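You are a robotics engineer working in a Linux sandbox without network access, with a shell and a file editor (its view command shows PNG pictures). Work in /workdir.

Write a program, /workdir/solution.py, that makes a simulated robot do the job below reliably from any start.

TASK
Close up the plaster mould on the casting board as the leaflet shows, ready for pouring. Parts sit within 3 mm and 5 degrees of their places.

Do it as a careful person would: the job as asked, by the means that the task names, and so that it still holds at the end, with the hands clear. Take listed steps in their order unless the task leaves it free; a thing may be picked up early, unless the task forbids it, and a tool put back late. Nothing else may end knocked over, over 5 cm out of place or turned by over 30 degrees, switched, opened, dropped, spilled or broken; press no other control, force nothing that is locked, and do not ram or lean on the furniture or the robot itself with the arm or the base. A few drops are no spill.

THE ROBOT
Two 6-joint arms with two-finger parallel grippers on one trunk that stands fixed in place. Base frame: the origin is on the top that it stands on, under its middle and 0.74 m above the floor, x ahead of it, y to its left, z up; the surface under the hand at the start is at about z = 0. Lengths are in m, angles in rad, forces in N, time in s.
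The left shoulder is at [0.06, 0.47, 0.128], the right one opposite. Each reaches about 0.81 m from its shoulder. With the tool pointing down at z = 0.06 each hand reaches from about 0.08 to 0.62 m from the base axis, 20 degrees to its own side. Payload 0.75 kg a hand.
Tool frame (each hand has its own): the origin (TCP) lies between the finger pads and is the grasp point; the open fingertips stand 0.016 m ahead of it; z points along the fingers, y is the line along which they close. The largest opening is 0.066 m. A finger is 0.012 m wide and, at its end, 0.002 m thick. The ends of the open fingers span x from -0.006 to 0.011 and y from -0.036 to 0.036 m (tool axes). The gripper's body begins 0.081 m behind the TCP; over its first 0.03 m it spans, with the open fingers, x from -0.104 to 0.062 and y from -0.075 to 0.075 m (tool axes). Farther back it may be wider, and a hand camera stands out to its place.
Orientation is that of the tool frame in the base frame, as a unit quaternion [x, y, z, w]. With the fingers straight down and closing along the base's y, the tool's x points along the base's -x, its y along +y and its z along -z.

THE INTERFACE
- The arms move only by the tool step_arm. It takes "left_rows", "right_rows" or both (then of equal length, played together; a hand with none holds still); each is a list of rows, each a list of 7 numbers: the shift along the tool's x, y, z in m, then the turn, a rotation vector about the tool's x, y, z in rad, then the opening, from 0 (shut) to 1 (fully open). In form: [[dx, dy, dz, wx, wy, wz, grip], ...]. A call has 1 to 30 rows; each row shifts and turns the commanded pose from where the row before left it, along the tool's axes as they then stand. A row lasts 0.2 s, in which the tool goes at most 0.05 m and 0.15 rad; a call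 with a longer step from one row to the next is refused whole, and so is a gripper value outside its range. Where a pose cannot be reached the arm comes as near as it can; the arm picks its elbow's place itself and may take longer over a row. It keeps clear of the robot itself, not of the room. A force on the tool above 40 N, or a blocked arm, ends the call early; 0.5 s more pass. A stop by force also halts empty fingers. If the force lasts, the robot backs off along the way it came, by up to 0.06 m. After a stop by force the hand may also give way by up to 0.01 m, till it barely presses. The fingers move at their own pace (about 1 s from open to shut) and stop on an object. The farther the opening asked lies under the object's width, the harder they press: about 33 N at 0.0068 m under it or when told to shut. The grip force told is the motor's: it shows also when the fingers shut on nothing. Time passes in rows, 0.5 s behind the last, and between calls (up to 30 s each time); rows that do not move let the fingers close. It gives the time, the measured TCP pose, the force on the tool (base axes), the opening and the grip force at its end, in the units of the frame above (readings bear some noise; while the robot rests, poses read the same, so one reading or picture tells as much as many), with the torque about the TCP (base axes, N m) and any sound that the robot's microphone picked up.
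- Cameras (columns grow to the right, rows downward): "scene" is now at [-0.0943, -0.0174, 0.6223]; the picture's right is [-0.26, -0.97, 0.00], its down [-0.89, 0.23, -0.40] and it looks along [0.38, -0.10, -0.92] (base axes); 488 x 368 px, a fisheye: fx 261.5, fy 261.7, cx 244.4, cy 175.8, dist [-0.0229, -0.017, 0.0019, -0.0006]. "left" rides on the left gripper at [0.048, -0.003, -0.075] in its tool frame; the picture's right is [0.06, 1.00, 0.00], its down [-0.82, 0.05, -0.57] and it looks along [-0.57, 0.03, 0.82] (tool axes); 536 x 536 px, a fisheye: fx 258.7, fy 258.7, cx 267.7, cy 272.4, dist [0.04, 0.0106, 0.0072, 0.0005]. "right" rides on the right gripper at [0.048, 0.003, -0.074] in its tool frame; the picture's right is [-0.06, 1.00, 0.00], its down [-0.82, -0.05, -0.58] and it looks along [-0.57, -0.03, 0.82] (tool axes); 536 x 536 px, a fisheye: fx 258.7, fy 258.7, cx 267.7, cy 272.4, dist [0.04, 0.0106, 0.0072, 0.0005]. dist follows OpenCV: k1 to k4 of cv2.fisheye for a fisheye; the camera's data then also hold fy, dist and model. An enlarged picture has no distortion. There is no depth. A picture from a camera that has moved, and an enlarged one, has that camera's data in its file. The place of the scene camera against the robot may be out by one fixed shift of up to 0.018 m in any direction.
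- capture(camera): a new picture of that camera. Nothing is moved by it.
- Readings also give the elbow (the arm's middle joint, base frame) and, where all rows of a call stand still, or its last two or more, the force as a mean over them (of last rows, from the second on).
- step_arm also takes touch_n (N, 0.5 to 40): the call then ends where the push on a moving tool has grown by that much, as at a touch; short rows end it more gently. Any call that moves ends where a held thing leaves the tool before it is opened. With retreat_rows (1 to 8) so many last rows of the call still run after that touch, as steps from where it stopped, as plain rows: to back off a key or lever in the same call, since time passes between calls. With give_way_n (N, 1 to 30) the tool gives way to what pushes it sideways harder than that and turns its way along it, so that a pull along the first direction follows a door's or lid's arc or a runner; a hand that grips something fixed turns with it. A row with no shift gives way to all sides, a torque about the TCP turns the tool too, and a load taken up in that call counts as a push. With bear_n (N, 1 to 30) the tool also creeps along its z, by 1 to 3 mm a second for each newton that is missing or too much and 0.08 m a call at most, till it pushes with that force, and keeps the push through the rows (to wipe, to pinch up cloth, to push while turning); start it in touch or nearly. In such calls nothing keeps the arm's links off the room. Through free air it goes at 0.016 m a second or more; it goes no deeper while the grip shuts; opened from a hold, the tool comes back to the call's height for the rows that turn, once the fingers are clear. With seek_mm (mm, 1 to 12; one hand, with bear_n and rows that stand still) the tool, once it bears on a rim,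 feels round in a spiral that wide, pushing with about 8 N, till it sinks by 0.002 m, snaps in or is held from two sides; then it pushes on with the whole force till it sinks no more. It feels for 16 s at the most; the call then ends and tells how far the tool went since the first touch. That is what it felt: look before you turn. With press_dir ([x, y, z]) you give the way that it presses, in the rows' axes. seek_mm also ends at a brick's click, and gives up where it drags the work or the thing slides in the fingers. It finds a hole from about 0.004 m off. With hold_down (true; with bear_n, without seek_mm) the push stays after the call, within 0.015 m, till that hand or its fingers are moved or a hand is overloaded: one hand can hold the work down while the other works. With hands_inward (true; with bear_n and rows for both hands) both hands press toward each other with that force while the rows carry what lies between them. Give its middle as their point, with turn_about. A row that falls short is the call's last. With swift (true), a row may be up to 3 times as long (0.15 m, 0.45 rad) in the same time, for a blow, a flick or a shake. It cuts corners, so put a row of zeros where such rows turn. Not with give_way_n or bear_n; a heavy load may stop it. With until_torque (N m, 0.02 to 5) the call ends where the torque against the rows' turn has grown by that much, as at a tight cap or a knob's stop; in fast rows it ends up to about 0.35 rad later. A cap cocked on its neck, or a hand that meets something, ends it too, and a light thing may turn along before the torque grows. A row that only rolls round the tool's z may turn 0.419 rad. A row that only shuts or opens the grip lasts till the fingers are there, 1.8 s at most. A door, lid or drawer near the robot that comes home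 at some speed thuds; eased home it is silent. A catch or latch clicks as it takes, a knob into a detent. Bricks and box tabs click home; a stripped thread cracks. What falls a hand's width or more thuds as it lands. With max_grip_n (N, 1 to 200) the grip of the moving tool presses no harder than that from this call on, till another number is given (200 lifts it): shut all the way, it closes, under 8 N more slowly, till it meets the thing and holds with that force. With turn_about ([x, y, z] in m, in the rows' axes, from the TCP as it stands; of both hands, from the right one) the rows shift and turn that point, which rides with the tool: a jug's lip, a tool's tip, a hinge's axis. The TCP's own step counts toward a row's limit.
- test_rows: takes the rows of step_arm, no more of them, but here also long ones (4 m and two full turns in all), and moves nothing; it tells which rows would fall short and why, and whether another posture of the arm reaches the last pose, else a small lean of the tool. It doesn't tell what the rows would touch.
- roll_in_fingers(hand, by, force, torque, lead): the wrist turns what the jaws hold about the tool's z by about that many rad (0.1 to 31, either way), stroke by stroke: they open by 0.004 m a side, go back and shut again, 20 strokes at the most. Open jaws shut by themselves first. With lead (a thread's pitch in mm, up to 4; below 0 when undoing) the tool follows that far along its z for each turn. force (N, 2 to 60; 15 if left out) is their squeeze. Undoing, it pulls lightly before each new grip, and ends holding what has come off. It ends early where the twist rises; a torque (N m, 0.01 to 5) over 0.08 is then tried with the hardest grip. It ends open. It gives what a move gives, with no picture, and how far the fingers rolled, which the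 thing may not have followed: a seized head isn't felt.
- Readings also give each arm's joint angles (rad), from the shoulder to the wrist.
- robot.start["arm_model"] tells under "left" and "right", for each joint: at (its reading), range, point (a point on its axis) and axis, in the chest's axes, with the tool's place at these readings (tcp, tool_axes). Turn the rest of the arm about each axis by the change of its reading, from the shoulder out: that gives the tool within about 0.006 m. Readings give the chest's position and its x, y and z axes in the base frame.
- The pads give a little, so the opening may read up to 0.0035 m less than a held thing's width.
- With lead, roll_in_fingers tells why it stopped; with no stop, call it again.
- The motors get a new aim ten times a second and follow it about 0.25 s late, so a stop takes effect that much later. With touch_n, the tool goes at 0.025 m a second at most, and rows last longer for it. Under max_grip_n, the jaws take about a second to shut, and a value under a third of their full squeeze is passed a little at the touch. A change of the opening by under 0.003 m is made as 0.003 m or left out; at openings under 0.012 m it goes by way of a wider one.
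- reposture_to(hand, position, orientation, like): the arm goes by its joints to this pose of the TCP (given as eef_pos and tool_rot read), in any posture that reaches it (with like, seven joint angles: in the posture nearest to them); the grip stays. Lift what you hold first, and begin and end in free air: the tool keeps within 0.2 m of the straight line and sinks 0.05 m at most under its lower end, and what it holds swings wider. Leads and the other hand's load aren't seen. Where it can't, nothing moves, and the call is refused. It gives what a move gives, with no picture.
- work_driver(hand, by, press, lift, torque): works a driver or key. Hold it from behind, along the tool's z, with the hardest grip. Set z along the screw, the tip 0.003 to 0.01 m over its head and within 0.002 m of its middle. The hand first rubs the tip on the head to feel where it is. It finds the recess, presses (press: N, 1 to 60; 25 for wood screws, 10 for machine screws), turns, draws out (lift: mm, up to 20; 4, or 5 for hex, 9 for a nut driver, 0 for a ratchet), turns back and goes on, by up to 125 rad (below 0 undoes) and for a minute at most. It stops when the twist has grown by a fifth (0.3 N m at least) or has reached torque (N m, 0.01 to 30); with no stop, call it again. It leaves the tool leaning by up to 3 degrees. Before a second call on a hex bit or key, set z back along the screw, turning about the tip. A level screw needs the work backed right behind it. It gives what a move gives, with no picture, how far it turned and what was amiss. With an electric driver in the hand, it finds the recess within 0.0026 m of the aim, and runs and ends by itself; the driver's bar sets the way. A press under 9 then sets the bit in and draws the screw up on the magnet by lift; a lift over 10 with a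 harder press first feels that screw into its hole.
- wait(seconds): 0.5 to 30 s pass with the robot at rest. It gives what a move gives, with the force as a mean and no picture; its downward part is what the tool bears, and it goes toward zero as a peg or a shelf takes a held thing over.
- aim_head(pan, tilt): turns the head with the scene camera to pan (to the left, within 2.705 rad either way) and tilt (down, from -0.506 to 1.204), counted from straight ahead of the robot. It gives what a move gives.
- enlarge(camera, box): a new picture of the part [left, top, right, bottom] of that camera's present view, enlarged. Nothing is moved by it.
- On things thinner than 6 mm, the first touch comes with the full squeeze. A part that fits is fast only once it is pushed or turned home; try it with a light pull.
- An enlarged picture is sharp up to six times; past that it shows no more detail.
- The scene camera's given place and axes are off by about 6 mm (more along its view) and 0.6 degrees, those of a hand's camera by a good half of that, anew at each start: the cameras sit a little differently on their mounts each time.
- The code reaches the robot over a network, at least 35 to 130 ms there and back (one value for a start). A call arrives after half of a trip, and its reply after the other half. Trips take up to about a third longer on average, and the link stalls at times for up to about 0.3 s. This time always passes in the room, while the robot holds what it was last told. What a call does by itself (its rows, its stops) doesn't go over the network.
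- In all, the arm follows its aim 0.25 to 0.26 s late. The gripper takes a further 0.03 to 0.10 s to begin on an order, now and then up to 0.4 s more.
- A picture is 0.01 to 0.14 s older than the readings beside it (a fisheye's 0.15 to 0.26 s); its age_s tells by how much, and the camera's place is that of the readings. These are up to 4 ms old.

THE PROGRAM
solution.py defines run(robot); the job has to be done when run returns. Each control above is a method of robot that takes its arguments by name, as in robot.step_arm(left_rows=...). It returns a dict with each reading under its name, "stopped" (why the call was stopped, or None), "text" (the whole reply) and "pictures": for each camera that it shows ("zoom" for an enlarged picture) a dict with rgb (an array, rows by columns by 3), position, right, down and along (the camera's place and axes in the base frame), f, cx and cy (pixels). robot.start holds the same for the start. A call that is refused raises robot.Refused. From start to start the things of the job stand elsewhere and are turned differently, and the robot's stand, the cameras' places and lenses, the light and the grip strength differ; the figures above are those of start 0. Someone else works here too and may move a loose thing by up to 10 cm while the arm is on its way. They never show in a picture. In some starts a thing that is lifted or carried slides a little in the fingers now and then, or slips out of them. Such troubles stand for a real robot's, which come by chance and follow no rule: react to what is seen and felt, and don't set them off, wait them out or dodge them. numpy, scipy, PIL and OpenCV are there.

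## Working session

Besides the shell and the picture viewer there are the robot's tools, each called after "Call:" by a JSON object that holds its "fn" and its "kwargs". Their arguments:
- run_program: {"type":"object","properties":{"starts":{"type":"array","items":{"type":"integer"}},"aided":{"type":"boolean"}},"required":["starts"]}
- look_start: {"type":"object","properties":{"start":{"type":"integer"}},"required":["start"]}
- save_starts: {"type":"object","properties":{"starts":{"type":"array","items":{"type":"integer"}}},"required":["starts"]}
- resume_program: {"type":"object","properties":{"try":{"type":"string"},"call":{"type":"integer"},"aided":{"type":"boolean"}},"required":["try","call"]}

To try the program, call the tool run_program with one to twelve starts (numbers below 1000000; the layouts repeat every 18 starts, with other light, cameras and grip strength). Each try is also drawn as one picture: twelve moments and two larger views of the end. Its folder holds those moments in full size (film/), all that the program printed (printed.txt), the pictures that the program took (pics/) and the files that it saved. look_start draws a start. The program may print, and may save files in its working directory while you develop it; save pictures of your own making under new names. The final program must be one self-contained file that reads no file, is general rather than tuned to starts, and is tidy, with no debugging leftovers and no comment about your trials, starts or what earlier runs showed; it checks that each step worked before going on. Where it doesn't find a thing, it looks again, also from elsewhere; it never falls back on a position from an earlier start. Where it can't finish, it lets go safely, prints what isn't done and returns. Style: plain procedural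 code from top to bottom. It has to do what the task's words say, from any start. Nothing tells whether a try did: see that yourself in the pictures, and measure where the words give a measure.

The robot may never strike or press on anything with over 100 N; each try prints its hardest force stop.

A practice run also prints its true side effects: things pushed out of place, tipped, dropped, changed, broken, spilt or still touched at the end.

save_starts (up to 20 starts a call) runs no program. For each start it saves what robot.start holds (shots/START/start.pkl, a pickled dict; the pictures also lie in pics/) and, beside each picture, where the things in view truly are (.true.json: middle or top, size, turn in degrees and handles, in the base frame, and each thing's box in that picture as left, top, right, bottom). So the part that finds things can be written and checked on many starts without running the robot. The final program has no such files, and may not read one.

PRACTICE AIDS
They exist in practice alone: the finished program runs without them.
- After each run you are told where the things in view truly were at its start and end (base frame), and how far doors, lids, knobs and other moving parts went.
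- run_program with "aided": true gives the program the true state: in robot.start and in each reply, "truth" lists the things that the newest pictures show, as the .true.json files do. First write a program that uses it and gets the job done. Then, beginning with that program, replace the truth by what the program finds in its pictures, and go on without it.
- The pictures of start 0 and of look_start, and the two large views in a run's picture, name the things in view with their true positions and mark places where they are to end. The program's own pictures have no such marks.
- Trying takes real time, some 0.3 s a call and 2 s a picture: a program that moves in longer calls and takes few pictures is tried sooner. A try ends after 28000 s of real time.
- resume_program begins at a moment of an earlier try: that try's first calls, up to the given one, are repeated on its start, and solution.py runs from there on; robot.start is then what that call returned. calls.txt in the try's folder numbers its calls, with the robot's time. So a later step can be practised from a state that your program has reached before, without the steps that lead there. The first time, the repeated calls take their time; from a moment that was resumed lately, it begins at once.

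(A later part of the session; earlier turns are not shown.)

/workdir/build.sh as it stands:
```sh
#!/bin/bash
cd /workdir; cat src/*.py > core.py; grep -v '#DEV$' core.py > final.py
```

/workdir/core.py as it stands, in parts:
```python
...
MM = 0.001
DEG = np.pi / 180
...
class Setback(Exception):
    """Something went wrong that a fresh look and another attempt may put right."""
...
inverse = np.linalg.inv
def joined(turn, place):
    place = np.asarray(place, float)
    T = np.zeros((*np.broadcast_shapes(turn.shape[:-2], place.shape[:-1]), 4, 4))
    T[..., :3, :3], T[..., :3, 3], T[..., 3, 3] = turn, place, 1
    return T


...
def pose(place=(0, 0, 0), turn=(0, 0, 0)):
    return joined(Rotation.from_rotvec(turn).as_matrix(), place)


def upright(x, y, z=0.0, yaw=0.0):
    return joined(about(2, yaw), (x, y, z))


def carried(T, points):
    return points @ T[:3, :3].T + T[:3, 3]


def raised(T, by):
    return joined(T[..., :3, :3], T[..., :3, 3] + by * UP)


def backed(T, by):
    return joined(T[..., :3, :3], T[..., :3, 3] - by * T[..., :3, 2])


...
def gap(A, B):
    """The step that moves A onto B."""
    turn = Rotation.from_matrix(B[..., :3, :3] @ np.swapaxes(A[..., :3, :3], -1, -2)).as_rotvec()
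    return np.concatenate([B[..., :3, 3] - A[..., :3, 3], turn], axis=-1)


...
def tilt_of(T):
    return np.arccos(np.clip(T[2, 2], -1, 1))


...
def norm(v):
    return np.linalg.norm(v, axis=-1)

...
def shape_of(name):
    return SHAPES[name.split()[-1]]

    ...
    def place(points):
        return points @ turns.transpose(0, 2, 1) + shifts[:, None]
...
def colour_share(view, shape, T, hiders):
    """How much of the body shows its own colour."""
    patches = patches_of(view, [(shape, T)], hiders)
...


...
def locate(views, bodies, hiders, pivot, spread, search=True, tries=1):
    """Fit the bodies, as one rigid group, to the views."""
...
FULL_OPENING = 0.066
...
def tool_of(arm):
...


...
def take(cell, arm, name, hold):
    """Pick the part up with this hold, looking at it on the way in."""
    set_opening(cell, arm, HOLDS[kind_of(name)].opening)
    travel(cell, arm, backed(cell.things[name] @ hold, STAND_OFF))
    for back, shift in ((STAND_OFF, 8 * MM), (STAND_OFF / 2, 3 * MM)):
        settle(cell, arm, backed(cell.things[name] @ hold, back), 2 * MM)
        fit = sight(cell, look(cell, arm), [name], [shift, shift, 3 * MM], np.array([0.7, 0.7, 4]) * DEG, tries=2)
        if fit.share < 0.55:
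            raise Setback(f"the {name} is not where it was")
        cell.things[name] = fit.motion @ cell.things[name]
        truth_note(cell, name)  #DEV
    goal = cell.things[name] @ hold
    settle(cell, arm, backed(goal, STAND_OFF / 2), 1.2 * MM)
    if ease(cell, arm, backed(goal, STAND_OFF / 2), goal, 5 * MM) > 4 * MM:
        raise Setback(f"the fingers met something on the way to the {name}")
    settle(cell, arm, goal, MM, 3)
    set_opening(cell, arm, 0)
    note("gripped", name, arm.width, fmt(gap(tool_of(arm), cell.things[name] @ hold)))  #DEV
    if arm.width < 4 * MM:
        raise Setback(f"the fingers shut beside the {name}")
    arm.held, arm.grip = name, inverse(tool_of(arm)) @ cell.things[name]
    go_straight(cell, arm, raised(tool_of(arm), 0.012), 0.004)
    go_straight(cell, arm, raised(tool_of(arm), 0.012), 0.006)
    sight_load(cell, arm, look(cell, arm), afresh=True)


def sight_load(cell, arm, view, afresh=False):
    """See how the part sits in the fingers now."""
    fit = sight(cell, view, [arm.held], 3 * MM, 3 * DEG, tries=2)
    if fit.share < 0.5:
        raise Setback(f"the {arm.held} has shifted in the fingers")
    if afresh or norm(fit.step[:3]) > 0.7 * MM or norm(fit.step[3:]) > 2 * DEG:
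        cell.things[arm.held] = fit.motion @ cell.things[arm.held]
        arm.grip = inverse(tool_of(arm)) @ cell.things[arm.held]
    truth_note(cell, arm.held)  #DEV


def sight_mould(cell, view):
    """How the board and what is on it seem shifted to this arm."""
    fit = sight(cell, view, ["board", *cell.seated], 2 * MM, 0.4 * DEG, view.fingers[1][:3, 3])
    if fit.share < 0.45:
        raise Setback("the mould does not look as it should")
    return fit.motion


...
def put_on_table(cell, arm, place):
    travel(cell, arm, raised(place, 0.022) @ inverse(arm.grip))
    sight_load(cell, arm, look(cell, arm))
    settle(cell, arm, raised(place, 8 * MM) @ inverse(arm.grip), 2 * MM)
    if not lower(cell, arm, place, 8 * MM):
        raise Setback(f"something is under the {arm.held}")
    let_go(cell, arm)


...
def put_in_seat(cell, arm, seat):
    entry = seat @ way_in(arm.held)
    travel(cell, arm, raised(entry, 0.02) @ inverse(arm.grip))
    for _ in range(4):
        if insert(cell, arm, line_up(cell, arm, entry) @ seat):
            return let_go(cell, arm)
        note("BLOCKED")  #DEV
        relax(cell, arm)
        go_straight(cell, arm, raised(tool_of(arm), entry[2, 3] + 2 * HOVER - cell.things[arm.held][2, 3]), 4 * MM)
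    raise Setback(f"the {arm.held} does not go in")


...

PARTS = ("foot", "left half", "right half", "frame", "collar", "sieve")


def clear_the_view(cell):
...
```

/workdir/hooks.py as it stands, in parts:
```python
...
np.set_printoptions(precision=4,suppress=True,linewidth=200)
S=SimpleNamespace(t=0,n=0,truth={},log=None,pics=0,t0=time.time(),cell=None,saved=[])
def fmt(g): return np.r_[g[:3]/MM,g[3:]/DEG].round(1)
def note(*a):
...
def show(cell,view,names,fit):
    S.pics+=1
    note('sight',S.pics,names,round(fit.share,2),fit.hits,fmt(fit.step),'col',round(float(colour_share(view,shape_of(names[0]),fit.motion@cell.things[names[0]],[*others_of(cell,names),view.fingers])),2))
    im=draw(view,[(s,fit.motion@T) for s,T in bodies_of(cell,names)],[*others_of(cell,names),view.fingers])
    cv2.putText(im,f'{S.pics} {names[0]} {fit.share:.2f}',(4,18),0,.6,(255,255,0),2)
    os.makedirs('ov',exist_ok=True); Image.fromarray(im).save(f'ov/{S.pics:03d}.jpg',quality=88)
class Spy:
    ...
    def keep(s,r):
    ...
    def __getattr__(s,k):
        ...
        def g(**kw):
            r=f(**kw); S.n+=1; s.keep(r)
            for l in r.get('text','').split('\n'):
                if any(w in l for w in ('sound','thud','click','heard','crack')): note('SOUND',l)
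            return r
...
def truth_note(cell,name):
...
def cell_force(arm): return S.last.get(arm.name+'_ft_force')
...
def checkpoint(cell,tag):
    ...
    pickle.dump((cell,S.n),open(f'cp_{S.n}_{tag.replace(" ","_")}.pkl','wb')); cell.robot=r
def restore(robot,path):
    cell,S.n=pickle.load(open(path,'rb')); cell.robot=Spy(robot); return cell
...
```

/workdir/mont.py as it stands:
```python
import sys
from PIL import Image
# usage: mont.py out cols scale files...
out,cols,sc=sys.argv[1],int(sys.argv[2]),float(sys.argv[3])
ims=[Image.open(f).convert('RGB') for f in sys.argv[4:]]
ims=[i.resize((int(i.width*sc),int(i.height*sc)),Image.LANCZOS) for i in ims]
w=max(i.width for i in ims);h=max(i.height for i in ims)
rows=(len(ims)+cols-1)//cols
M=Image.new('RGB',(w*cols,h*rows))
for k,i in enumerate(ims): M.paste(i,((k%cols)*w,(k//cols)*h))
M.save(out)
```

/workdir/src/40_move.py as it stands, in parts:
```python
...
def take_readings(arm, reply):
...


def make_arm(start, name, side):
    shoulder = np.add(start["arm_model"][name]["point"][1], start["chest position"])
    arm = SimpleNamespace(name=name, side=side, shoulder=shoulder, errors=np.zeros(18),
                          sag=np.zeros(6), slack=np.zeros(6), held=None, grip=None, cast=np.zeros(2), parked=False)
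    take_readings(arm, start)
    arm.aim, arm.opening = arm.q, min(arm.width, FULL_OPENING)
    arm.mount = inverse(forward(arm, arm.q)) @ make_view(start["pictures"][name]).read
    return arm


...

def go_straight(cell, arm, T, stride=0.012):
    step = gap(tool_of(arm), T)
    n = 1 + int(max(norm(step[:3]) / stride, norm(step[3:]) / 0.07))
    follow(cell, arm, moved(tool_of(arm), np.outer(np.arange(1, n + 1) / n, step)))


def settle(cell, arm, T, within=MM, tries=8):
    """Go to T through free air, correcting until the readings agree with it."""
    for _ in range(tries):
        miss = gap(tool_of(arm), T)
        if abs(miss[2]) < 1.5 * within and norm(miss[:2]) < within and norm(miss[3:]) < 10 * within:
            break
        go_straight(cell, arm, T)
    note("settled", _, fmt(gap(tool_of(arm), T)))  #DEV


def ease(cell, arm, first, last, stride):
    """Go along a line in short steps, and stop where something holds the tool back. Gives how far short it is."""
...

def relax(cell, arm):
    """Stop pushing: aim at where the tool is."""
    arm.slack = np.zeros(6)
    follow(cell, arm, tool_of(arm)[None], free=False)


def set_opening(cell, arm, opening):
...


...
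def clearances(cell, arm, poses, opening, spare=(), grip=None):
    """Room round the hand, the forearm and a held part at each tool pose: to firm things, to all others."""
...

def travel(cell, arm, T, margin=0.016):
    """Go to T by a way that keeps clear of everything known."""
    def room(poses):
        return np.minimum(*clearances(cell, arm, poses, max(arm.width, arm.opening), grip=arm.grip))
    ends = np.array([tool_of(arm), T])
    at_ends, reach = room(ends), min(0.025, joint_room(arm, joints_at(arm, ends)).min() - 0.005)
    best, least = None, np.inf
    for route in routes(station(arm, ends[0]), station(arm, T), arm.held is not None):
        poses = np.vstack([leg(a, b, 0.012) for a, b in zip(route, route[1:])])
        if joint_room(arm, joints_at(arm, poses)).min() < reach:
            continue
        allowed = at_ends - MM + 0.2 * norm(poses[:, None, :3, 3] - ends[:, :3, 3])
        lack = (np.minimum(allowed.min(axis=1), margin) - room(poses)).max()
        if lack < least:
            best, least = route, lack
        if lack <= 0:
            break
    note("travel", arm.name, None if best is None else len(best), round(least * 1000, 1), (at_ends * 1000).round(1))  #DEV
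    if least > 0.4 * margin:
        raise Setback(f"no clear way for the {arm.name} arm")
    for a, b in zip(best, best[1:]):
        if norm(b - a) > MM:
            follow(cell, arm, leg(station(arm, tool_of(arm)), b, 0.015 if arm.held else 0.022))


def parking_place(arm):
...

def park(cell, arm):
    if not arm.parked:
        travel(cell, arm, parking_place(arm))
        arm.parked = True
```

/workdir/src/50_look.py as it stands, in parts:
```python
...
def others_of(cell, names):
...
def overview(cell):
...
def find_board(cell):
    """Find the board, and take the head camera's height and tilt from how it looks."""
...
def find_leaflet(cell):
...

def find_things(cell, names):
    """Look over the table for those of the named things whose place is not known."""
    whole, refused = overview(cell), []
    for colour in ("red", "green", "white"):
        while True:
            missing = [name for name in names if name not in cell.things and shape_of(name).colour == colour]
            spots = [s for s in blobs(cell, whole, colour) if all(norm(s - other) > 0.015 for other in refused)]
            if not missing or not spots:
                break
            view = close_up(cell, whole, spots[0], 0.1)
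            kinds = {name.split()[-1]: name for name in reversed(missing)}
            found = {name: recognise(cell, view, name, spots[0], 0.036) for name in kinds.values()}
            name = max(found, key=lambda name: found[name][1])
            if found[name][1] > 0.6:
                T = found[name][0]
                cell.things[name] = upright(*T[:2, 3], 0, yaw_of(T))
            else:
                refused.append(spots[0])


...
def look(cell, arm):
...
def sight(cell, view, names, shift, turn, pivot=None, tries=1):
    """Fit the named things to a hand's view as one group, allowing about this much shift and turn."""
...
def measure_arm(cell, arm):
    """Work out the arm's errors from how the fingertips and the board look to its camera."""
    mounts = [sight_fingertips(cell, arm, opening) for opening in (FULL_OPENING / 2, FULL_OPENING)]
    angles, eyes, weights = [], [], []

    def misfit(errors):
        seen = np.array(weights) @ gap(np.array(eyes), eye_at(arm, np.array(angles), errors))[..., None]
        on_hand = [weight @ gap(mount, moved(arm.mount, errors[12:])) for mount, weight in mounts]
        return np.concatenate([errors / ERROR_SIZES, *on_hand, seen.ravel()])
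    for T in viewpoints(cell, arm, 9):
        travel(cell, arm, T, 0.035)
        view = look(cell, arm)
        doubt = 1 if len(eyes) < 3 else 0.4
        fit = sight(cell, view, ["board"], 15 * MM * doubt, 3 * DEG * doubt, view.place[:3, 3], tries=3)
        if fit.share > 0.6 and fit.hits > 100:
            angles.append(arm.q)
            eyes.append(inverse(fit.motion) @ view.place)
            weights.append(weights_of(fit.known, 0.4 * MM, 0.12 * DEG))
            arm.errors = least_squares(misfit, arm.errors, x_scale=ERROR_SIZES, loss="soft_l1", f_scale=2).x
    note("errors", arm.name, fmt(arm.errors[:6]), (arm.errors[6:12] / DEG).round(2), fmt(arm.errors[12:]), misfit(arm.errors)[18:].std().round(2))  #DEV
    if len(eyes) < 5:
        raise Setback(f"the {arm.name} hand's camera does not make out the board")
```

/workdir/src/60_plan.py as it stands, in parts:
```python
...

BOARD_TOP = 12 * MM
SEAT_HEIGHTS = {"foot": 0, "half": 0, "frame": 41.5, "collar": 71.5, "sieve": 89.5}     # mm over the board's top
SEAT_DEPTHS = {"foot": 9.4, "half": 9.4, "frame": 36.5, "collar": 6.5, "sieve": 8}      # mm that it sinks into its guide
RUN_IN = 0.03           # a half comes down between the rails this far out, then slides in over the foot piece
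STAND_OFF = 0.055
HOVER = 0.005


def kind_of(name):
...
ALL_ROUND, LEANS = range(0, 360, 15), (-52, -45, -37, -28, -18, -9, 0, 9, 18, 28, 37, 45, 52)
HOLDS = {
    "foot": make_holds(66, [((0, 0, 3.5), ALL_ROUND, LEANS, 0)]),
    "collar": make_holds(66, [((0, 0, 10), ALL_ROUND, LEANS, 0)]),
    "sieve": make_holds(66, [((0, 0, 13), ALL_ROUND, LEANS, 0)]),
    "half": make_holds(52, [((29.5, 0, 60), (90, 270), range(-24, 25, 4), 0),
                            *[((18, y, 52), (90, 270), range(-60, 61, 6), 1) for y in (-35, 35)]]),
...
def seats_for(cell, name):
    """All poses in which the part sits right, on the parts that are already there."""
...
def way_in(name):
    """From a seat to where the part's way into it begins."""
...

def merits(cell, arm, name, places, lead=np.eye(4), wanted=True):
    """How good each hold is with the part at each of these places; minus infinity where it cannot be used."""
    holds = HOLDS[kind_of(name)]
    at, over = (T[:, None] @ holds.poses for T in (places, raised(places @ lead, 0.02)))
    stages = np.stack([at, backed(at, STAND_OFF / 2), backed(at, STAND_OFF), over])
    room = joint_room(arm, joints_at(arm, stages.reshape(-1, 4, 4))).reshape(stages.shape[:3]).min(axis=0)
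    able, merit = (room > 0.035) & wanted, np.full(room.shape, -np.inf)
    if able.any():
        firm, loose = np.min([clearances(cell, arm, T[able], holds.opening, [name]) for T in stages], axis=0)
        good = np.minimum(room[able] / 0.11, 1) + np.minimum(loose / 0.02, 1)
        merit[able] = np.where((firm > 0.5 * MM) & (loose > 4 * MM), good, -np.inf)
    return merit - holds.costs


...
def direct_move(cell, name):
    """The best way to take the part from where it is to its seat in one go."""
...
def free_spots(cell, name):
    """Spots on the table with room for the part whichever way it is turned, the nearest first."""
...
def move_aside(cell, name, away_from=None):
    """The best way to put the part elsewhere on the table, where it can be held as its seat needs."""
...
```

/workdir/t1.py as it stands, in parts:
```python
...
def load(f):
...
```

View /workdir/tmp/a.png

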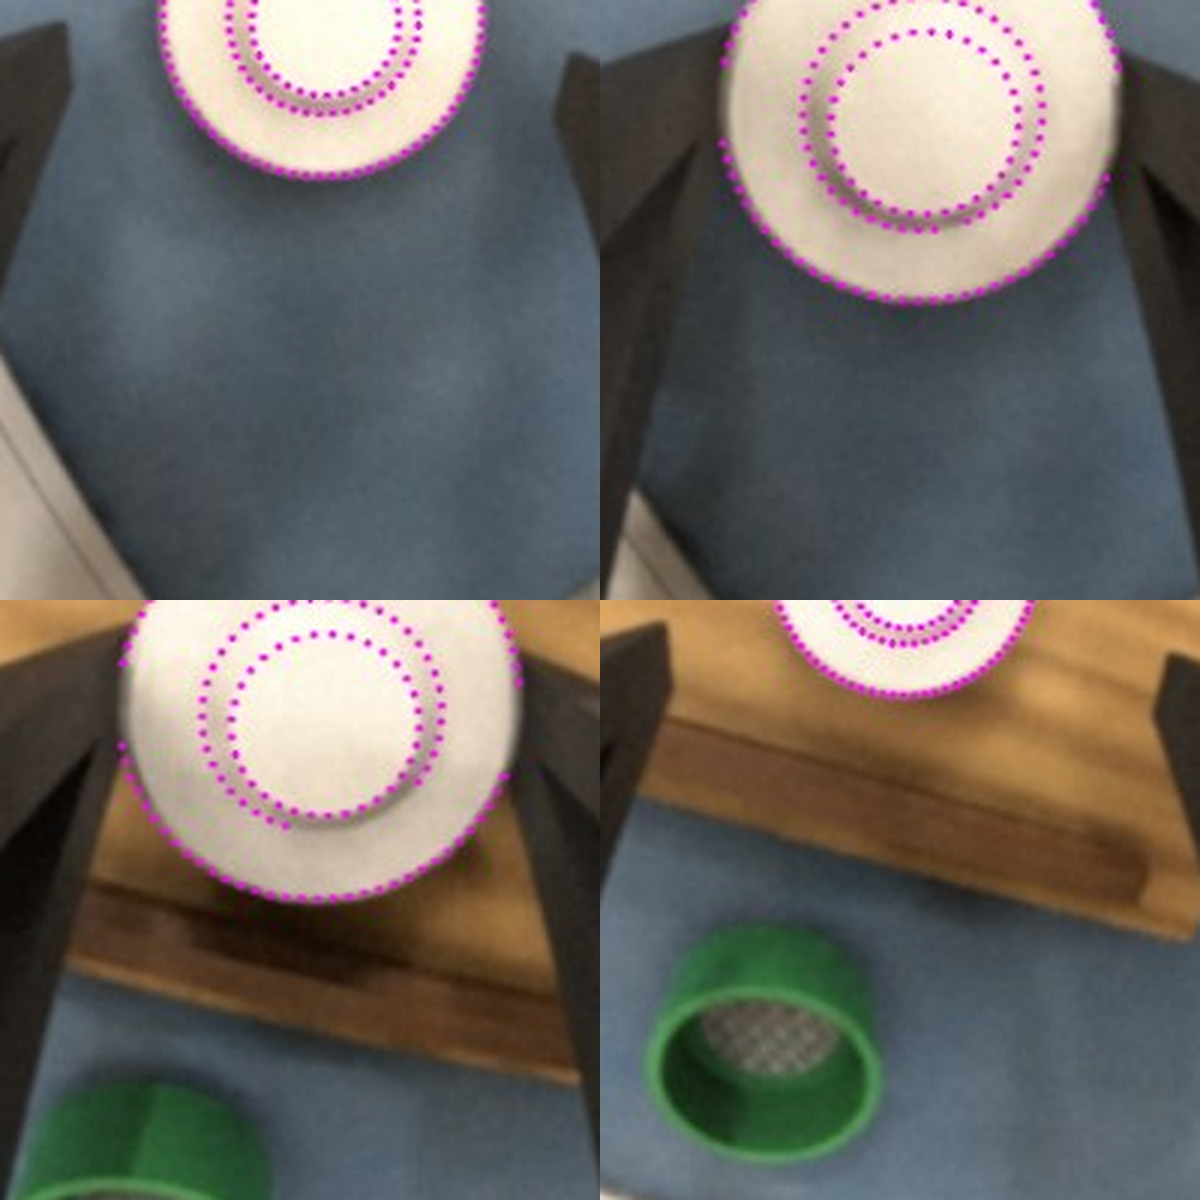

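```bash
cd /workdir && python3 - <<'EOF'
p='/workdir/src/40_move.py'; s=open(p).read()
a=s.index('def settle('); b=s.index('def relax(')
s=s[:a]+'''def ease(cell, arm, first, last, stride, free):
    """Go along a line in short steps till the tool is at its end or is held back. Gives how far short it is."""
    way = last[:3, 3] - first[:3, 3]
    way, led = way / norm(way), 0
    while True:
        done, short = gap(first, tool_of(arm))[:3] @ way, gap(tool_of(arm), last)[:3] @ way
        if led and (short < 0.6 * MM or led - done > 4 * MM):
            return short
        led += min(stride, max(short, MM))
        go_straight(cell, arm, pose(way * led) @ first, free=free)
        note("ease", int(free), fmt(gap(last, tool_of(arm))), round((led - gap(first, tool_of(arm))[:3] @ way) * 1000, 1), cell_force(arm))  #DEV


'''+s[b:]
s=s.replace('''def go_straight(cell, arm, T, stride=0.012):''','''def go_straight(cell, arm, T, stride=0.012, free=True):''').replace("np.outer(np.arange(1, n + 1) / n, step)))","np.outer(np.arange(1, n + 1) / n, step)), free)")
s=s.replace('''def travel(cell, arm, T, margin=0.016):
    """Go to T by a way that keeps clear of everything known."""''','''def travel(cell, arm, T, margin=0.016, leeway=0.006):
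    """Go to T by a way that keeps this margin to everything known, less the leeway if need be."""''')
s=s.replace("    if least > 0.4 * margin:","    if least > leeway:")
s=s.replace("        travel(cell, arm, parking_place(arm))","        travel(cell, arm, parking_place(arm), 0.03, 0.04)")
s=s.replace("held=None, grip=None, cast=np.zeros(2), parked=False)","held=None, grip=None, cast=np.zeros(2),\n                          measured=False, parked=False)")
open(p,'w').write(s)

p='/workdir/src/50_look.py'; s=open(p).read()
s=s.replace('''def find_things(cell, names):
    """Look over the table for those of the named things whose place is not known."""
    whole, refused = overview(cell), []
''','''def still_there(cell, whole, name):
    shape, T, hiders = shape_of(name), cell.things[name], others_of(cell, [name])
    fit = locate([whole], [(shape, T)], hiders, carried(T, shape.middle), np.r_[[3 * MM] * 3, [DEG] * 3], search=False)
    note("still", name, round(fit.share, 2), fit.hits, round(colour_share(whole, shape, T, hiders), 2), fmt(fit.step))  #DEV
    return fit.share * min(1, colour_share(whole, shape, T, hiders) / 0.6) > 0.6 and norm(fit.step[:2]) < 4 * MM


def find_things(cell, names):
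    """Look over the table for the named things: whether they are still there, and where else."""
    whole, refused = overview(cell), []
    for name in [name for name in names if name in cell.things and not still_there(cell, whole, name)]:
        del cell.things[name]
''')
s=s.replace("travel(cell, arm, T, 0.035)","travel(cell, arm, T, 0.035, 0.014)")
s=s.replace('''        raise Setback(f"the {arm.name} hand's camera does not make out the board")''','''        raise Setback(f"the {arm.name} hand's camera does not make out the board")
    arm.measured = True''')
open(p,'w').write(s)

p='/workdir/src/60_plan.py'; s=open(p).read()
s=s.replace('"frame": 41.5, "collar": 71.5, "sieve": 89.5}','"frame": 40, "collar": 72, "sieve": 90}').replace('"frame": 36.5, "collar": 6.5,','"frame": 38, "collar": 6,')
s=s.replace("HOVER = 0.005\n","HOVER = 0.022\n")
s=s.replace('''def merits(cell, arm, name, places, lead=np.eye(4), wanted=True):
    """How good each hold is with the part at each of these places; minus infinity where it cannot be used."""
    holds = HOLDS[kind_of(name)]
''','''def holds_for(arm, name):
    holds = HOLDS[kind_of(name)]
    if arm.held == name:
        return SimpleNamespace(opening=holds.opening, poses=inverse(arm.grip)[None], costs=np.zeros(1))
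    return holds


def merits(cell, arm, name, places, lead=np.eye(4), wanted=True):
    """How good each hold is with the part at each of these places; minus infinity where it cannot be used."""
    holds = holds_for(arm, name)
''').replace("raised(places @ lead, 0.02)","raised(places @ lead, HOVER)")
s+='''

def resting_place(cell, arm):
    """A place on the table nearby where the arm can put down what it holds."""
    shape = shape_of(arm.held)
    for spot in free_spots(cell, arm.held):
        places = upright(*spot[:2], 0, np.array(ALL_ROUND) * DEG) @ pose(-shape.middle * [1, 1, 0])
        merit = merits(cell, arm, arm.held, places)[:, 0]
        if merit.max() > 1.5:
            return places[merit.argmax()]
    raise Setback(f"there is no room to put the {arm.held} down")


def next_move(cell):
    """What to move next: the part whose turn it is, or one that is in its way."""
    name, *later = PARTS[len(cell.seated):]
    if name not in cell.things:
        raise Setback(f"the {name} is not to be seen")
    move = direct_move(cell, name)
    if np.isfinite(move.merit):
        return move, True
    move, middle = move_aside(cell, name), cell.things[name][:3, 3]
    for other in sorted(set(later) & set(cell.things), key=lambda other: norm(cell.things[other][:3, 3] - middle)):
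        if not np.isfinite(move.merit):
            move = move_aside(cell, other, middle)
    if not np.isfinite(move.merit):
        raise Setback(f"the {name} is out of reach")
    return move, False
'''
s=s.replace("BOARD_TOP = 12 * MM\n",'PARTS = ("foot", "left half", "right half", "frame", "collar", "sieve")\nBOARD_TOP = 12 * MM\n')
open(p,'w').write(s)
EOF
cat > src/70_handle.py <<'EOF'


# ---------------------------------------------------------------- taking and placing

def take(cell, arm, name, hold):
    """Pick the part up with this hold, looking at it on the way in."""
    set_opening(cell, arm, HOLDS[kind_of(name)].opening)
    travel(cell, arm, backed(cell.things[name] @ hold, STAND_OFF))
    for back, doubt in ((STAND_OFF, 6 * MM), (STAND_OFF / 2, 2 * MM)):
        fit = sight(cell, look(cell, arm), [name], [doubt, doubt, 3 * MM], np.array([0.7, 0.7, 4]) * DEG, tries=2)
        if fit.share < 0.55 or norm(fit.step[:3]) > 3 * doubt:
            raise Setback(f"the {name} is not where it was")
        cell.things[name] = fit.motion @ cell.things[name]
        truth_note(cell, name)  #DEV
        goal = cell.things[name] @ hold
        if ease(cell, arm, backed(goal, back), backed(goal, back - STAND_OFF / 2), 5 * MM, free=True) > 3 * MM:
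            raise Setback(f"the fingers met something on the way to the {name}")
    set_opening(cell, arm, 0)
    note("gripped", name, arm.width, fmt(gap(tool_of(arm), cell.things[name] @ hold)))  #DEV
    if arm.width < 4 * MM:
        raise Setback(f"the fingers shut beside the {name}")
    arm.held, arm.grip = name, inverse(tool_of(arm)) @ cell.things[name]
    lift(cell, arm)
    sight_load(cell, arm, look(cell, arm))


def lift(cell, arm):
    """Raise the held part off whatever it stands on or in."""
    go_straight(cell, arm, raised(tool_of(arm), 0.012), 0.004)
    for _ in range(5):
        go_straight(cell, arm, raised(tool_of(arm), 0.012), 0.006)
        if clearances(cell, arm, tool_of(arm)[None], arm.width, grip=arm.grip)[0] > 4 * MM:
            break


def sight_load(cell, arm, view):
    """See how the part sits in the fingers now."""
    fit = sight(cell, view, [arm.held], 3 * MM, (1 if shape_of(arm.held).round else 3) * DEG, tries=2)
    if fit.share < 0.7:
        fit = max(fit, sight(cell, view, [arm.held], 8 * MM, 10 * DEG, tries=4), key=lambda fit: fit.share)
    if fit.share < 0.5:
        raise Setback(f"the {arm.held} has shifted in the fingers")
    note("chi", round(fit.step @ fit.known @ fit.step, 1))  #DEV
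    if fit.step @ fit.known @ fit.step > 9:
        cell.things[arm.held] = fit.motion @ cell.things[arm.held]
        arm.grip = inverse(tool_of(arm)) @ cell.things[arm.held]
    truth_note(cell, arm.held)  #DEV


def sight_mould(cell, view):
    """How the board and what is on it seem shifted to this arm."""
    fit = sight(cell, view, ["board", *cell.seated], 2 * MM, 0.4 * DEG, view.fingers[1][:3, 3])
    if fit.share < 0.45:
        raise Setback("the mould does not look as it should")
    return fit.motion


def ease_load(cell, arm, first, last, free=False):
    return ease(cell, arm, first @ inverse(arm.grip), last @ inverse(arm.grip), 2.5 * MM, free)


def let_go(cell, arm):
    relax(cell, arm)
    name, arm.held, arm.grip = arm.held, None, None
    set_opening(cell, arm, min(arm.width + 0.012, FULL_OPENING))
    set_opening(cell, arm, HOLDS[kind_of(name)].opening)
    go_straight(cell, arm, backed(tool_of(arm), STAND_OFF), 0.006)


def put_on_table(cell, arm, place):
    travel(cell, arm, raised(place, HOVER) @ inverse(arm.grip))
    sight_load(cell, arm, look(cell, arm))
    go_straight(cell, arm, raised(place, 0.01) @ inverse(arm.grip), 4 * MM)
    if ease_load(cell, arm, raised(place, 0.01), place) > 5 * MM:
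        raise Setback(f"something is under the {arm.held}")
    let_go(cell, arm)


def line_up(cell, arm, entry):
    """Bring the held part down to just over its entry, by sight. Gives the shift that this arm sees there."""
    for first, last in ((HOVER, 0.01), (0.01, 3 * MM)):
        view = look(cell, arm)
        seen = sight_mould(cell, view)
        sight_load(cell, arm, view)
        ease_load(cell, arm, raised(seen @ entry, first), raised(seen @ entry, last), free=True)
    return seen


def insert(cell, arm, seat):
    """Take the held part along its guide from just over the entry to the seat; tells whether it got there."""
    start = raised(seat @ way_in(arm.held), 3 * MM)
    if kind_of(arm.held) == "half":
        skim = raised(seat, 1.5 * MM)
        outside = skim @ pose((RUN_IN, 0, 0))
        if ease_load(cell, arm, start, outside) > 3 * MM or ease_load(cell, arm, outside, skim) > 2 * MM:
            return False
        start = skim
    return ease_load(cell, arm, start, seat) < 3 * MM


def put_in_seat(cell, arm, seat):
    entry = seat @ way_in(arm.held)
    travel(cell, arm, raised(entry, HOVER) @ inverse(arm.grip))
    for allowed in np.array([1.2, 1.2, 1.5, 2, 3]) * MM:
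        seen = line_up(cell, arm, entry)
        if norm(gap(cell.things[arm.held], seen @ entry)[:2]) < allowed and insert(cell, arm, seen @ seat):
            return let_go(cell, arm)
        note("BLOCKED" if norm(gap(cell.things[arm.held], seen @ entry)[:2]) < allowed else "OFF")  #DEV
        relax(cell, arm)
        go_straight(cell, arm, raised(tool_of(arm), entry[2, 3] + HOVER - cell.things[arm.held][2, 3]), 4 * MM)
        go_straight(cell, arm, raised(seen @ entry, HOVER) @ inverse(arm.grip), 6 * MM)
    raise Setback(f"the {arm.held} does not go in")


def sits_right(cell, name):
    miss = gap(cell.things[name], seats_for(cell, name))
    turn = norm(miss[:, 3:]).min() if not shape_of(name).round else tilt_of(cell.things[name])
    note("sits", name, fmt(miss[norm(miss[:, 3:]).argmin()]))  #DEV
    return norm(miss[0, :2]) < 2.4 * MM and abs(miss[0, 2]) < 3 * MM and turn < 3.5 * DEG


def inspect(cell, arm, name):
    """Measure against the board where the parts of the mould are, the new one with them; tells whether it sits."""
    view = look(cell, arm)
    seen = inverse(sight(cell, view, ["board"], 2 * MM, 0.4 * DEG, view.fingers[1][:3, 3]).motion)
    view.place, view.fingers = seen @ view.place, (view.fingers[0], seen @ view.fingers[1])
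    for other in (name, *cell.seated):
        fit = sight(cell, view, [other], 2 * MM, 1.5 * DEG, tries=1 + (other == name))
        if fit.share > 0.6 and fit.hits > 80:
            cell.things[other] = fit.motion @ cell.things[other]
        elif other == name:
            return False
        note("inspect", other, fmt(gap(cell.things["board"], cell.things[other])))  #DEV
        truth_note(cell, other)  #DEV
    return sits_right(cell, name)
EOF
cat > src/90_run.py <<'EOF'


# ---------------------------------------------------------------- the job

def clear_the_view(cell):
    """Take both hands out to their own sides, the outer one first."""
    for arm in sorted(cell.arms, key=lambda arm: -arm.side * tool_of(arm)[1, 3]):
        here = tool_of(arm)
        go_straight(cell, arm, joined(here[:3, :3], (min(here[0, 3], 0.29), here[1, 3], max(here[2, 3], 0.25))), 0.02)
        park(cell, arm)


def free_the_hand(cell, arm):
    """Whatever state the hand is in: put down what it holds, and park it."""
    if arm.parked:
        return
    take_readings(arm, cell.robot.wait(seconds=1.0))
    if arm.held and arm.width < 4 * MM:
        print(f"The {arm.held} has slipped out of the fingers.")
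        arm.held, arm.grip = None, None
    if arm.held:
        lift(cell, arm)
        put_on_table(cell, arm, resting_place(cell, arm))
    elif np.minimum(*clearances(cell, arm, tool_of(arm)[None], arm.width)) < 0.012:
        go_straight(cell, arm, backed(tool_of(arm), STAND_OFF), 0.006)
    park(cell, arm)


def survey(cell):
    """Bring the places of all loose things up to date."""
    if "board" not in cell.things:
        clear_the_view(cell)
        cell.robot.aim_head(pan=0.0, tilt=1.2)
        cell.robot.wait(seconds=0.5)
        find_board(cell)
        find_leaflet(cell)
    find_things(cell, (*PARTS[len(cell.seated):], "beaker"))
    halves = [name for name in ("left half", "right half") if name in cell.things and name not in cell.seated]
    cell.things.update(zip(halves, sorted((cell.things[name] for name in halves), key=lambda T: -T[1, 3])))


def advance(cell):
    """Do the next thing that the job needs."""
    for arm in cell.arms:
        if not arm.measured:
            measure_arm(cell, arm)
            cell.things["stand"] = pose(arm.errors[:3])
            return
    checkpoint(cell, PARTS[len(cell.seated)])  #DEV
    move, to_seat = next_move(cell)
    note("PLAN", move.name, to_seat, move.arm.name, round(move.merit, 2), fmt(gap(pose(turn=(np.pi, 0, 0)), move.hold)), move.place[:2, 3])  #DEV
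    take(cell, move.arm, move.name, move.hold)
    if not to_seat:
        return put_on_table(cell, move.arm, move.place)
    put_in_seat(cell, move.arm, move.place)
    if not inspect(cell, move.arm, move.name):
        raise Setback(f"the {move.name} does not sit right")
    cell.seated.append(move.name)


def run(robot):
    robot = spy(robot)  #DEV
    cell = SimpleNamespace(robot=robot, things={"stand": np.eye(4)}, seated=[], head_error=np.eye(4),
                           arms=[make_arm(robot.start, "left", 1), make_arm(robot.start, "right", -1)])
    cell = restored(cell)  #DEV
    setbacks = 0
    for _ in range(40):
        try:
            if "board" in cell.things:
                for arm in cell.arms:
                    free_the_hand(cell, arm)
            if len(cell.seated) == len(PARTS) or setbacks > 8:
                break
            survey(cell)
            advance(cell)
        except (Setback, robot.Refused) as trouble:
            print(f"Setback: {trouble}.")
            note("SETBACK", trouble)  #DEV
            setbacks += 1
    missing = PARTS[len(cell.seated):]
    print(f"Not done: the {', '.join(missing)} not in place." if missing else "The mould is closed up.")
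EOF
python3 - <<'EOF'
p='/workdir/hooks.py'; s=open(p).read()
s=s.replace('''    os.makedirs('ov',exist_ok=True);''','''    with open('sights.pkl','ab') as f: pickle.dump(dict(k=S.pics,n=S.n,cam=S.cam,place=view.place,names=names,things=dict(cell.things),tool=view.fingers[1],width=S.last.get(S.cam+'_width',S.width),motion=fit.motion,share=fit.share,truth=S.truth,cast=view.cast),f)
    os.makedirs('ov',exist_ok=True);''')
s=s.replace("            r=f(**kw); S.n+=1; s.keep(r)\n","            r=f(**kw); S.n+=1; s.keep(r); S.cam=kw.get('camera',S.cam)\n")
s=s.replace("cell=None,saved=[])","cell=None,saved=[],cam='left',width=.066,resume=None)")
s=s[:s.index('def restore(')]+'''def restored(cell):
    if S.resume:
        r=cell.robot; cell,S.n=pickle.load(open(S.resume,'rb')); cell.robot=r
    return cell
core.checkpoint=checkpoint; core.restored=restored; core.spy=Spy
'''
open(p,'w').write(s)
EOF
cat > main_dev.py <<'EOF'
import sys; sys.path.insert(0,'/workdir')
from hooks import *
EOF
./build.sh; cp main_dev.py solution.py; python3 -c "import hooks"
```

```text
(no output)
```

Call:
{"fn": "run_program", "kwargs": {"starts": [1,2], "aided": true}}

```text
start 1: the program ran to its end; ended at 202 s after 171 calls; force stops 0; side effects: none; picture: runs/016_start1/film.png
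truly, at the start (base frame, m): plaster foot piece middle [0.05, 0.153, 0.011], turned -12.0 degrees; mould half middle [0.231, -0.241, 0.039], turned 61.0 degrees; mould half middle [0.18, 0.331, 0.039], turned 32.0 degrees; red keeper frame middle [0.045, -0.306, 0.007], turned 170.0 degrees; pouring collar middle [0.055, 0.339, 0.013], turned -64.0 degrees; green cup sieve middle [0.162, 0.162, 0.017], turned 33.0 degrees; plaster mould leaflet middle [0.382, 0.079, 0.133], turned -89.0 degrees; slip-cast beaker middle [0.52, 0.49, 0.048], turned -90.0 degrees
truly, at the end (base frame, m): plaster foot piece middle [0.05, 0.153, 0.011], turned -12.0 degrees; mould half middle [0.231, -0.241, 0.039], turned 61.0 degrees; mould half middle [0.18, 0.331, 0.039], turned 32.0 degrees; red keeper frame middle [0.045, -0.306, 0.007], turned 170.0 degrees; pouring collar middle [0.055, 0.339, 0.013], turned -64.0 degrees; green cup sieve middle [0.162, 0.162, 0.017], turned 33.0 degrees; slip-cast beaker middle [0.52, 0.49, 0.048], turned -90.0 degrees; plaster mould leaflet middle [0.382, 0.079, 0.133], turned -89.0 degrees
Setback: the foot is not to be seen.
Setback: the foot is not to be seen.
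Setback: the foot is not to be seen.
Setback: the foot is not to be seen.
Setback: the foot is not to be seen.
Setback: the foot is not to be seen.
Setback: the foot is not to be seen.
Setback: the foot is not to be seen.
Setback: the foot is not to be seen.
Not done: the foot, left half, right half, frame, collar, sieve not in place.

start 2: the program ran to its end; ended at 275 s after 166 calls; force stops 0; side effects: none; picture: runs/016_start2/film.png
truly, at the start (base frame, m): plaster foot piece middle [0.248, -0.128, 0.011], turned 100.0 degrees; mould half middle [0.296, -0.292, 0.039], turned 110.0 degrees; mould half middle [0.248, 0.037, 0.039], turned 12.0 degrees; red keeper frame middle [0.114, -0.268, 0.007], turned 49.0 degrees; pouring collar middle [0.143, 0.208, 0.013], turned 15.0 degrees; green cup sieve middle [0.247, 0.193, 0.017], turned -176.0 degrees; plaster mould leaflet middle [0.417, 0.115, 0.133], turned -95.0 degrees; slip-cast beaker middle [0.52, 0.49, 0.048], turned -90.0 degrees
truly, at the end (base frame, m): plaster foot piece middle [0.248, -0.128, 0.011], turned 100.0 degrees; mould half middle [0.296, -0.292, 0.039], turned 110.0 degrees; mould half middle [0.248, 0.037, 0.039], turned 12.0 degrees; red keeper frame middle [0.114, -0.268, 0.007], turned 49.0 degrees; pouring collar middle [0.143, 0.208, 0.013], turned 15.0 degrees; green cup sieve middle [0.247, 0.193, 0.017], turned -176.0 degrees; slip-cast beaker middle [0.52, 0.49, 0.048], turned -90.0 degrees; plaster mould leaflet middle [0.417, 0.115, 0.133], turned -95.0 degrees
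Setback: the fingers met something on the way to the foot.
Setback: the fingers met something on the way to the foot.
Setback: the fingers met something on the way to the foot.
Setback: the fingers met something on the way to the foot.
Setback: the fingers met something on the way to the foot.
Setback: the fingers met something on the way to the foot.
Setback: the fingers met something on the way to the foot.
Setback: the fingers met something on the way to the foot.
Setback: the fingers met something on the way to the foot.
Not done: the foot, left half, right half, frame, collar, sieve not in place.
```

```bash
cd /workdir && grep -v "travel\|sight" runs/016_start1/log.txt | head -70 | cut -c1-150; echo; awk '/PLAN/{p++} p>=1&&p<3' runs/016_start2/log.txt | cut -c1-150
```

```text
[8 9s 3] recognise board [0.1361 0.0022] 0.99 0.97
[9 9s 4] recognise leaflet [0.2882 0.0806] 0.87 0.9
[11 9s 5] recognise frame [ 0.039  -0.3035] 0.99 0.99
[12 9s 6] recognise sieve [0.1581 0.1645] 0.99 0.8
[13 9s 6] recognise beaker [ 0.2631 -0.0857] 0.2 0.86
[13 9s 7] recognise collar [ 0.2504 -0.0934] 0.09 0.93
[13 9s 7] recognise left half [ 0.2636 -0.066 ] 0.17 0.91
[13 9s 7] recognise foot [ 0.2288 -0.0792] 0.05 0.94
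[14 9s 8] recognise beaker [0.5198 0.494 ] 0.97 0.78
[14 9s 8] recognise collar [0.5206 0.4947] 0.31 0.95
[14 9s 8] recognise left half [0.5457 0.5232] 0.35 0.94
[14 9s 8] recognise foot [0.5197 0.4958] 0.33 0.99
[15 9s 9] recognise left half [0.5099 0.5117] 0.18 0.75
[16 9s 10] recognise collar [ 0.028  -0.3078] 0.15 0.79
[16 9s 10] recognise left half [ 0.0447 -0.2797] 0.17 0.72
[16 9s 10] recognise foot [ 0.0239 -0.3112] 0.14 0.84
[17 9s 11] recognise collar [-0.0483 -0.5582] 0.15 0.72
[17 9s 11] recognise left half [-0.0216 -0.5495] 0.22 0.54
[17 9s 11] recognise foot [-0.0531 -0.5676] 0.25 0.77
[18 9s 12] recognise collar [0.4086 0.4384] 0.0 0.6
[18 9s 12] recognise left half [0.3591 0.4137] 0.0 0.59
[18 9s 12] recognise foot [0.413  0.4295] 0.0 0.63
[19 9s 13] recognise collar [0.4099 0.4352] 0.0 0.61
[19 9s 13] recognise left half [0.4806 0.4484] 0.13 0.67
[19 9s 13] recognise foot [0.41  0.431] 0.0 0.65
[20 9s 14] recognise collar [-0.1027  0.5883] 0.11 1.0
[20 9s 14] recognise left half [-0.1131  0.6083] 0.18 0.98
[20 9s 14] recognise foot [-0.0977  0.587 ] 0.12 1.0
[24 19s 16] fingertips 1.0 [ 0.2 -1.7  0.5  0.1  0.  -0. ]
[28 22s 18] fingertips 0.98 [ 0.6 -1.8  0.3  0.   0.   0. ]
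[55 76s 38] errors left [-7.6  1.4  2.7  0.1 -0.3 -0.1] [-0.17  0.42  0.07  0.95 -1.34 -3.18] [ 0.5 -1.4  0.2  0.1  0.2  0. ] 0.6
[59 88s 41] still frame 0.81 552 0.92 [ 2.1  0.3  1.5  0.3 -0.5  0.1]
[59 88s 41] still sieve 0.64 166 0.78 [ 1.5  1.8 -0.   0.  -0.3 -0. ]
[59 88s 41] still beaker 0.82 193 0.79 [ 1.9  1.6  3.4 -0.1  0.4 -0. ]
[60 88s 42] recognise collar [ 0.2504 -0.0955] 0.09 0.93
[60 88s 42] recognise left half [ 0.2637 -0.066 ] 0.17 0.91
[60 88s 42] recognise foot [ 0.2282 -0.0792] 0.03 0.93
[61 88s 43] recognise left half [0.5504 0.4896] 0.19 0.67
[62 88s 43] recognise collar [ 0.0296 -0.3077] 0.14 0.81
[62 88s 44] recognise left half [ 0.0449 -0.2797] 0.17 0.72
[62 88s 44] recognise foot [ 0.0233 -0.3112] 0.1 0.83
[63 88s 44] recognise collar [-0.0484 -0.5583] 0.15 0.72
[63 88s 45] recognise left half [-0.0216 -0.5494] 0.22 0.54
[63 88s 45] recognise foot [-0.0531 -0.5674] 0.22 0.77
[64 88s 45] recognise collar [0.4036 0.4296] 0.0 0.6
[64 88s 46] recognise left half [0.453  0.4225] 0.08 0.61
[64 88s 46] recognise foot [0.413  0.4295] 0.0 0.63
[65 88s 46] recognise collar [-0.1027  0.5879] 0.11 1.0
[65 88s 47] recognise left half [-0.1131  0.6083] 0.18 0.98
[65 88s 47] recognise foot [-0.0977  0.588 ] 0.15 1.0
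[69 94s 49] fingertips 1.0 [ 5.4 -1.8 -3.8  0.1  0.1 -0. ]
[73 98s 50] fingertips 1.0 [ 6.  -1.8 -4.1  0.1  0.   0. ]
[103 156s 72] errors right [-1.3  5.2  1.9 -0.3  0.1  0.2] [ 0.52  0.2  -0.32 -3.19  1.81  0.02] [ 6.3 -1.7 -4.3  0.1  0.1 -0. ] 0.73
[106 164s 74] still frame 0.8 545 0.92 [ 2.1  0.4  1.6  0.3 -0.4  0.1]
[106 164s 74] still sieve 0.64 164 0.78 [ 1.4  1.8  0.  -0.  -0.2 -0. ]
[106 164s 74] still beaker 0.82 192 0.79 [ 1.9  1.5  3.4 -0.1  0.4 -0. ]
[107 164s 74] recognise collar [ 0.2311 -0.0836] 0.04 0.96
[107 164s 75] recognise left half [ 0.2638 -0.0664] 0.16 0.95
[107 164s 75] recognise foot [ 0.2282 -0.0795] 0.04 0.94
[108 164s 75] recognise left half [0.5505 0.4896] 0.21 0.67
[109 164s 76] recognise collar [ 0.0283 -0.3075] 0.14 0.79
[109 164s 76] recognise left half [ 0.045  -0.2802] 0.18 0.72
[109 164s 76] recognise foot [ 0.0241 -0.3103] 0.11 0.85
[110 164s 77] recognise collar [-0.0484 -0.5583] 0.15 0.72
[110 164s 77] recognise left half [-0.0217 -0.5498] 0.22 0.53
[110 164s 77] recognise foot [-0.0531 -0.5674] 0.25 0.78
[111 164s 78] recognise collar [0.4101 0.4371] 0.0 0.59
[111 164s 78] recognise left half [0.4825 0.448 ] 0.17 0.66
[111 164s 78] recognise foot [0.41   0.4325] 0.0 0.64
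[112 164s 79] recognise collar [-0.1027  0.5883] 0.1 1.0

[99 156s 65] PLAN foot True right 3.29 [  3.7  -1.   19.8  12.9  -1.7 164.5] [0.1395 0.0075]
[99 156s 65] travel right 2 -13.3 [100.   35.4]
[102 162s 67] sight 19 ['foot'] 0.92 167 [ 0.  -0.5  1.5 -0.  -0.   0. ] col 0.87
[102 162s 67] truth foot [ 0.248 -0.128  0.   ] 100 tilt 0 err [  -0.5    6.2    1.5   -0.    -0.  -100. ]
[103 163s 67] ease 1 [ 7.9  1.8 26.7  0.5 -0.5 -0.2] 5.0 [3.8, 4.4, -1.8]
[103 163s 67] SETBACK the fingers met something on the way to the foot
[104 164s 68] travel right 2 -0.6 [ 33.5 100. ]
[106 169s 69] still foot 0.71 135 0.9 [ 0.9  1.7 -0.6  0.2  0.1 -0. ]
[106 169s 69] still left half 0.88 318 0.96 [ 1.2  1.5  1.6 -0.  -0.2 -0.1]
[106 169s 69] still right half 0.81 322 0.92 [ 0.6  2.  -0.3 -0.4  0.1 -0. ]
[106 169s 69] still frame 0.88 591 0.76 [ 1.6  1.7  2.7 -0.1  0.  -0. ]
[106 169s 69] still collar 0.8 251 0.81 [ 2.3  2.5  0.7 -0.2  0.2 -0. ]
[106 169s 69] still sieve 0.56 141 0.82 [ 1.   1.6  0.2 -0.1 -0.1 -0. ]
[106 169s 69] still beaker 0.87 204 0.73 [ 1.7  1.3  2.9 -0.2  0.3 -0. ]
[107 169s 70] recognise sieve [0.2471 0.201 ] 0.98 0.82
[107 169s 70] PLAN foot True right 3.29 [  3.7  -1.   19.8  12.9  -1.7 164.5] [0.1395 0.0075]
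[107 169s 70] travel right 2 -13.4 [100.   36.1]
[110 175s 72] sight 20 ['foot'] 0.95 171 [-0.2 -0.  -0.5 -0.  -0.   0. ] col 0.81
[110 175s 72] truth foot [ 0.248 -0.128  0.   ] 100 tilt 0 err [  -0.7    6.2    1.1   -0.1   -0.1 -100. ]
[111 176s 72] ease 1 [ 6.1  2.2 26.6  0.7 -0.5 -0.2] 4.6 [4.5, 6.3, -1.0]
[111 176s 72] SETBACK the fingers met something on the way to the foot
[112 177s 72] travel right 4 -3.1 [ 35.2 100. ]
[115 183s 74] still foot 0.67 126 0.89 [ 1.2  1.6 -0.4  0.1  0.1 -0. ]
[115 183s 74] still left half 0.89 321 0.95 [ 1.3  1.5  1.4 -0.2 -0.3 -0.1]
[115 183s 74] still right half 0.81 319 0.92 [ 0.7  1.8 -0.5 -0.5  0.2 -0.2]
[115 183s 74] still frame 0.89 596 0.76 [ 1.6  1.6  2.7 -0.   0.   0.1]
[115 183s 74] still collar 0.8 249 0.81 [ 2.3  2.5  0.8 -0.1  0.1 -0. ]
[115 183s 74] still sieve 0.65 164 0.83 [ 1.3  1.6  0.2 -0.1 -0.2 -0. ]
[115 183s 74] still beaker 0.88 207 0.73 [ 1.7  1.4  2.9 -0.3  0.3 -0. ]
```

```bash
cd /workdir && ls runs/016_start1/pics | grep -v json | head -40 | tr '\n' ' '; cd runs/016_start1/pics; python3 /workdir/mont.py /workdir/tmp/a.png 4 0.65 $(ls *scene.png | sed -n 2p) $(ls *zoom.png | head -11)
```

```text
000_left.png 000_right.png 000_scene.png 008_scene.png 009_zoom.png 010_scene.png 011_scene.png 012_zoom.png 013_zoom.png 014_zoom.png 015_zoom.png 016_zoom.png 017_zoom.png 018_zoom.png 019_zoom.png 020_zoom.png 022_zoom.png 025_left.png 026_zoom.png 030_left.png 031_zoom.png 035_left.png 039_left.png 043_left.png 047_left.png 051_left.png 055_left.png 059_left.png 063_left.png 067_left.png 072_scene.png 073_zoom.png 074_zoom.png 075_zoom.png 076_zoom.png 077_zoom.png 078_zoom.png 082_right.png 083_zoom.png 086_right.png 
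```

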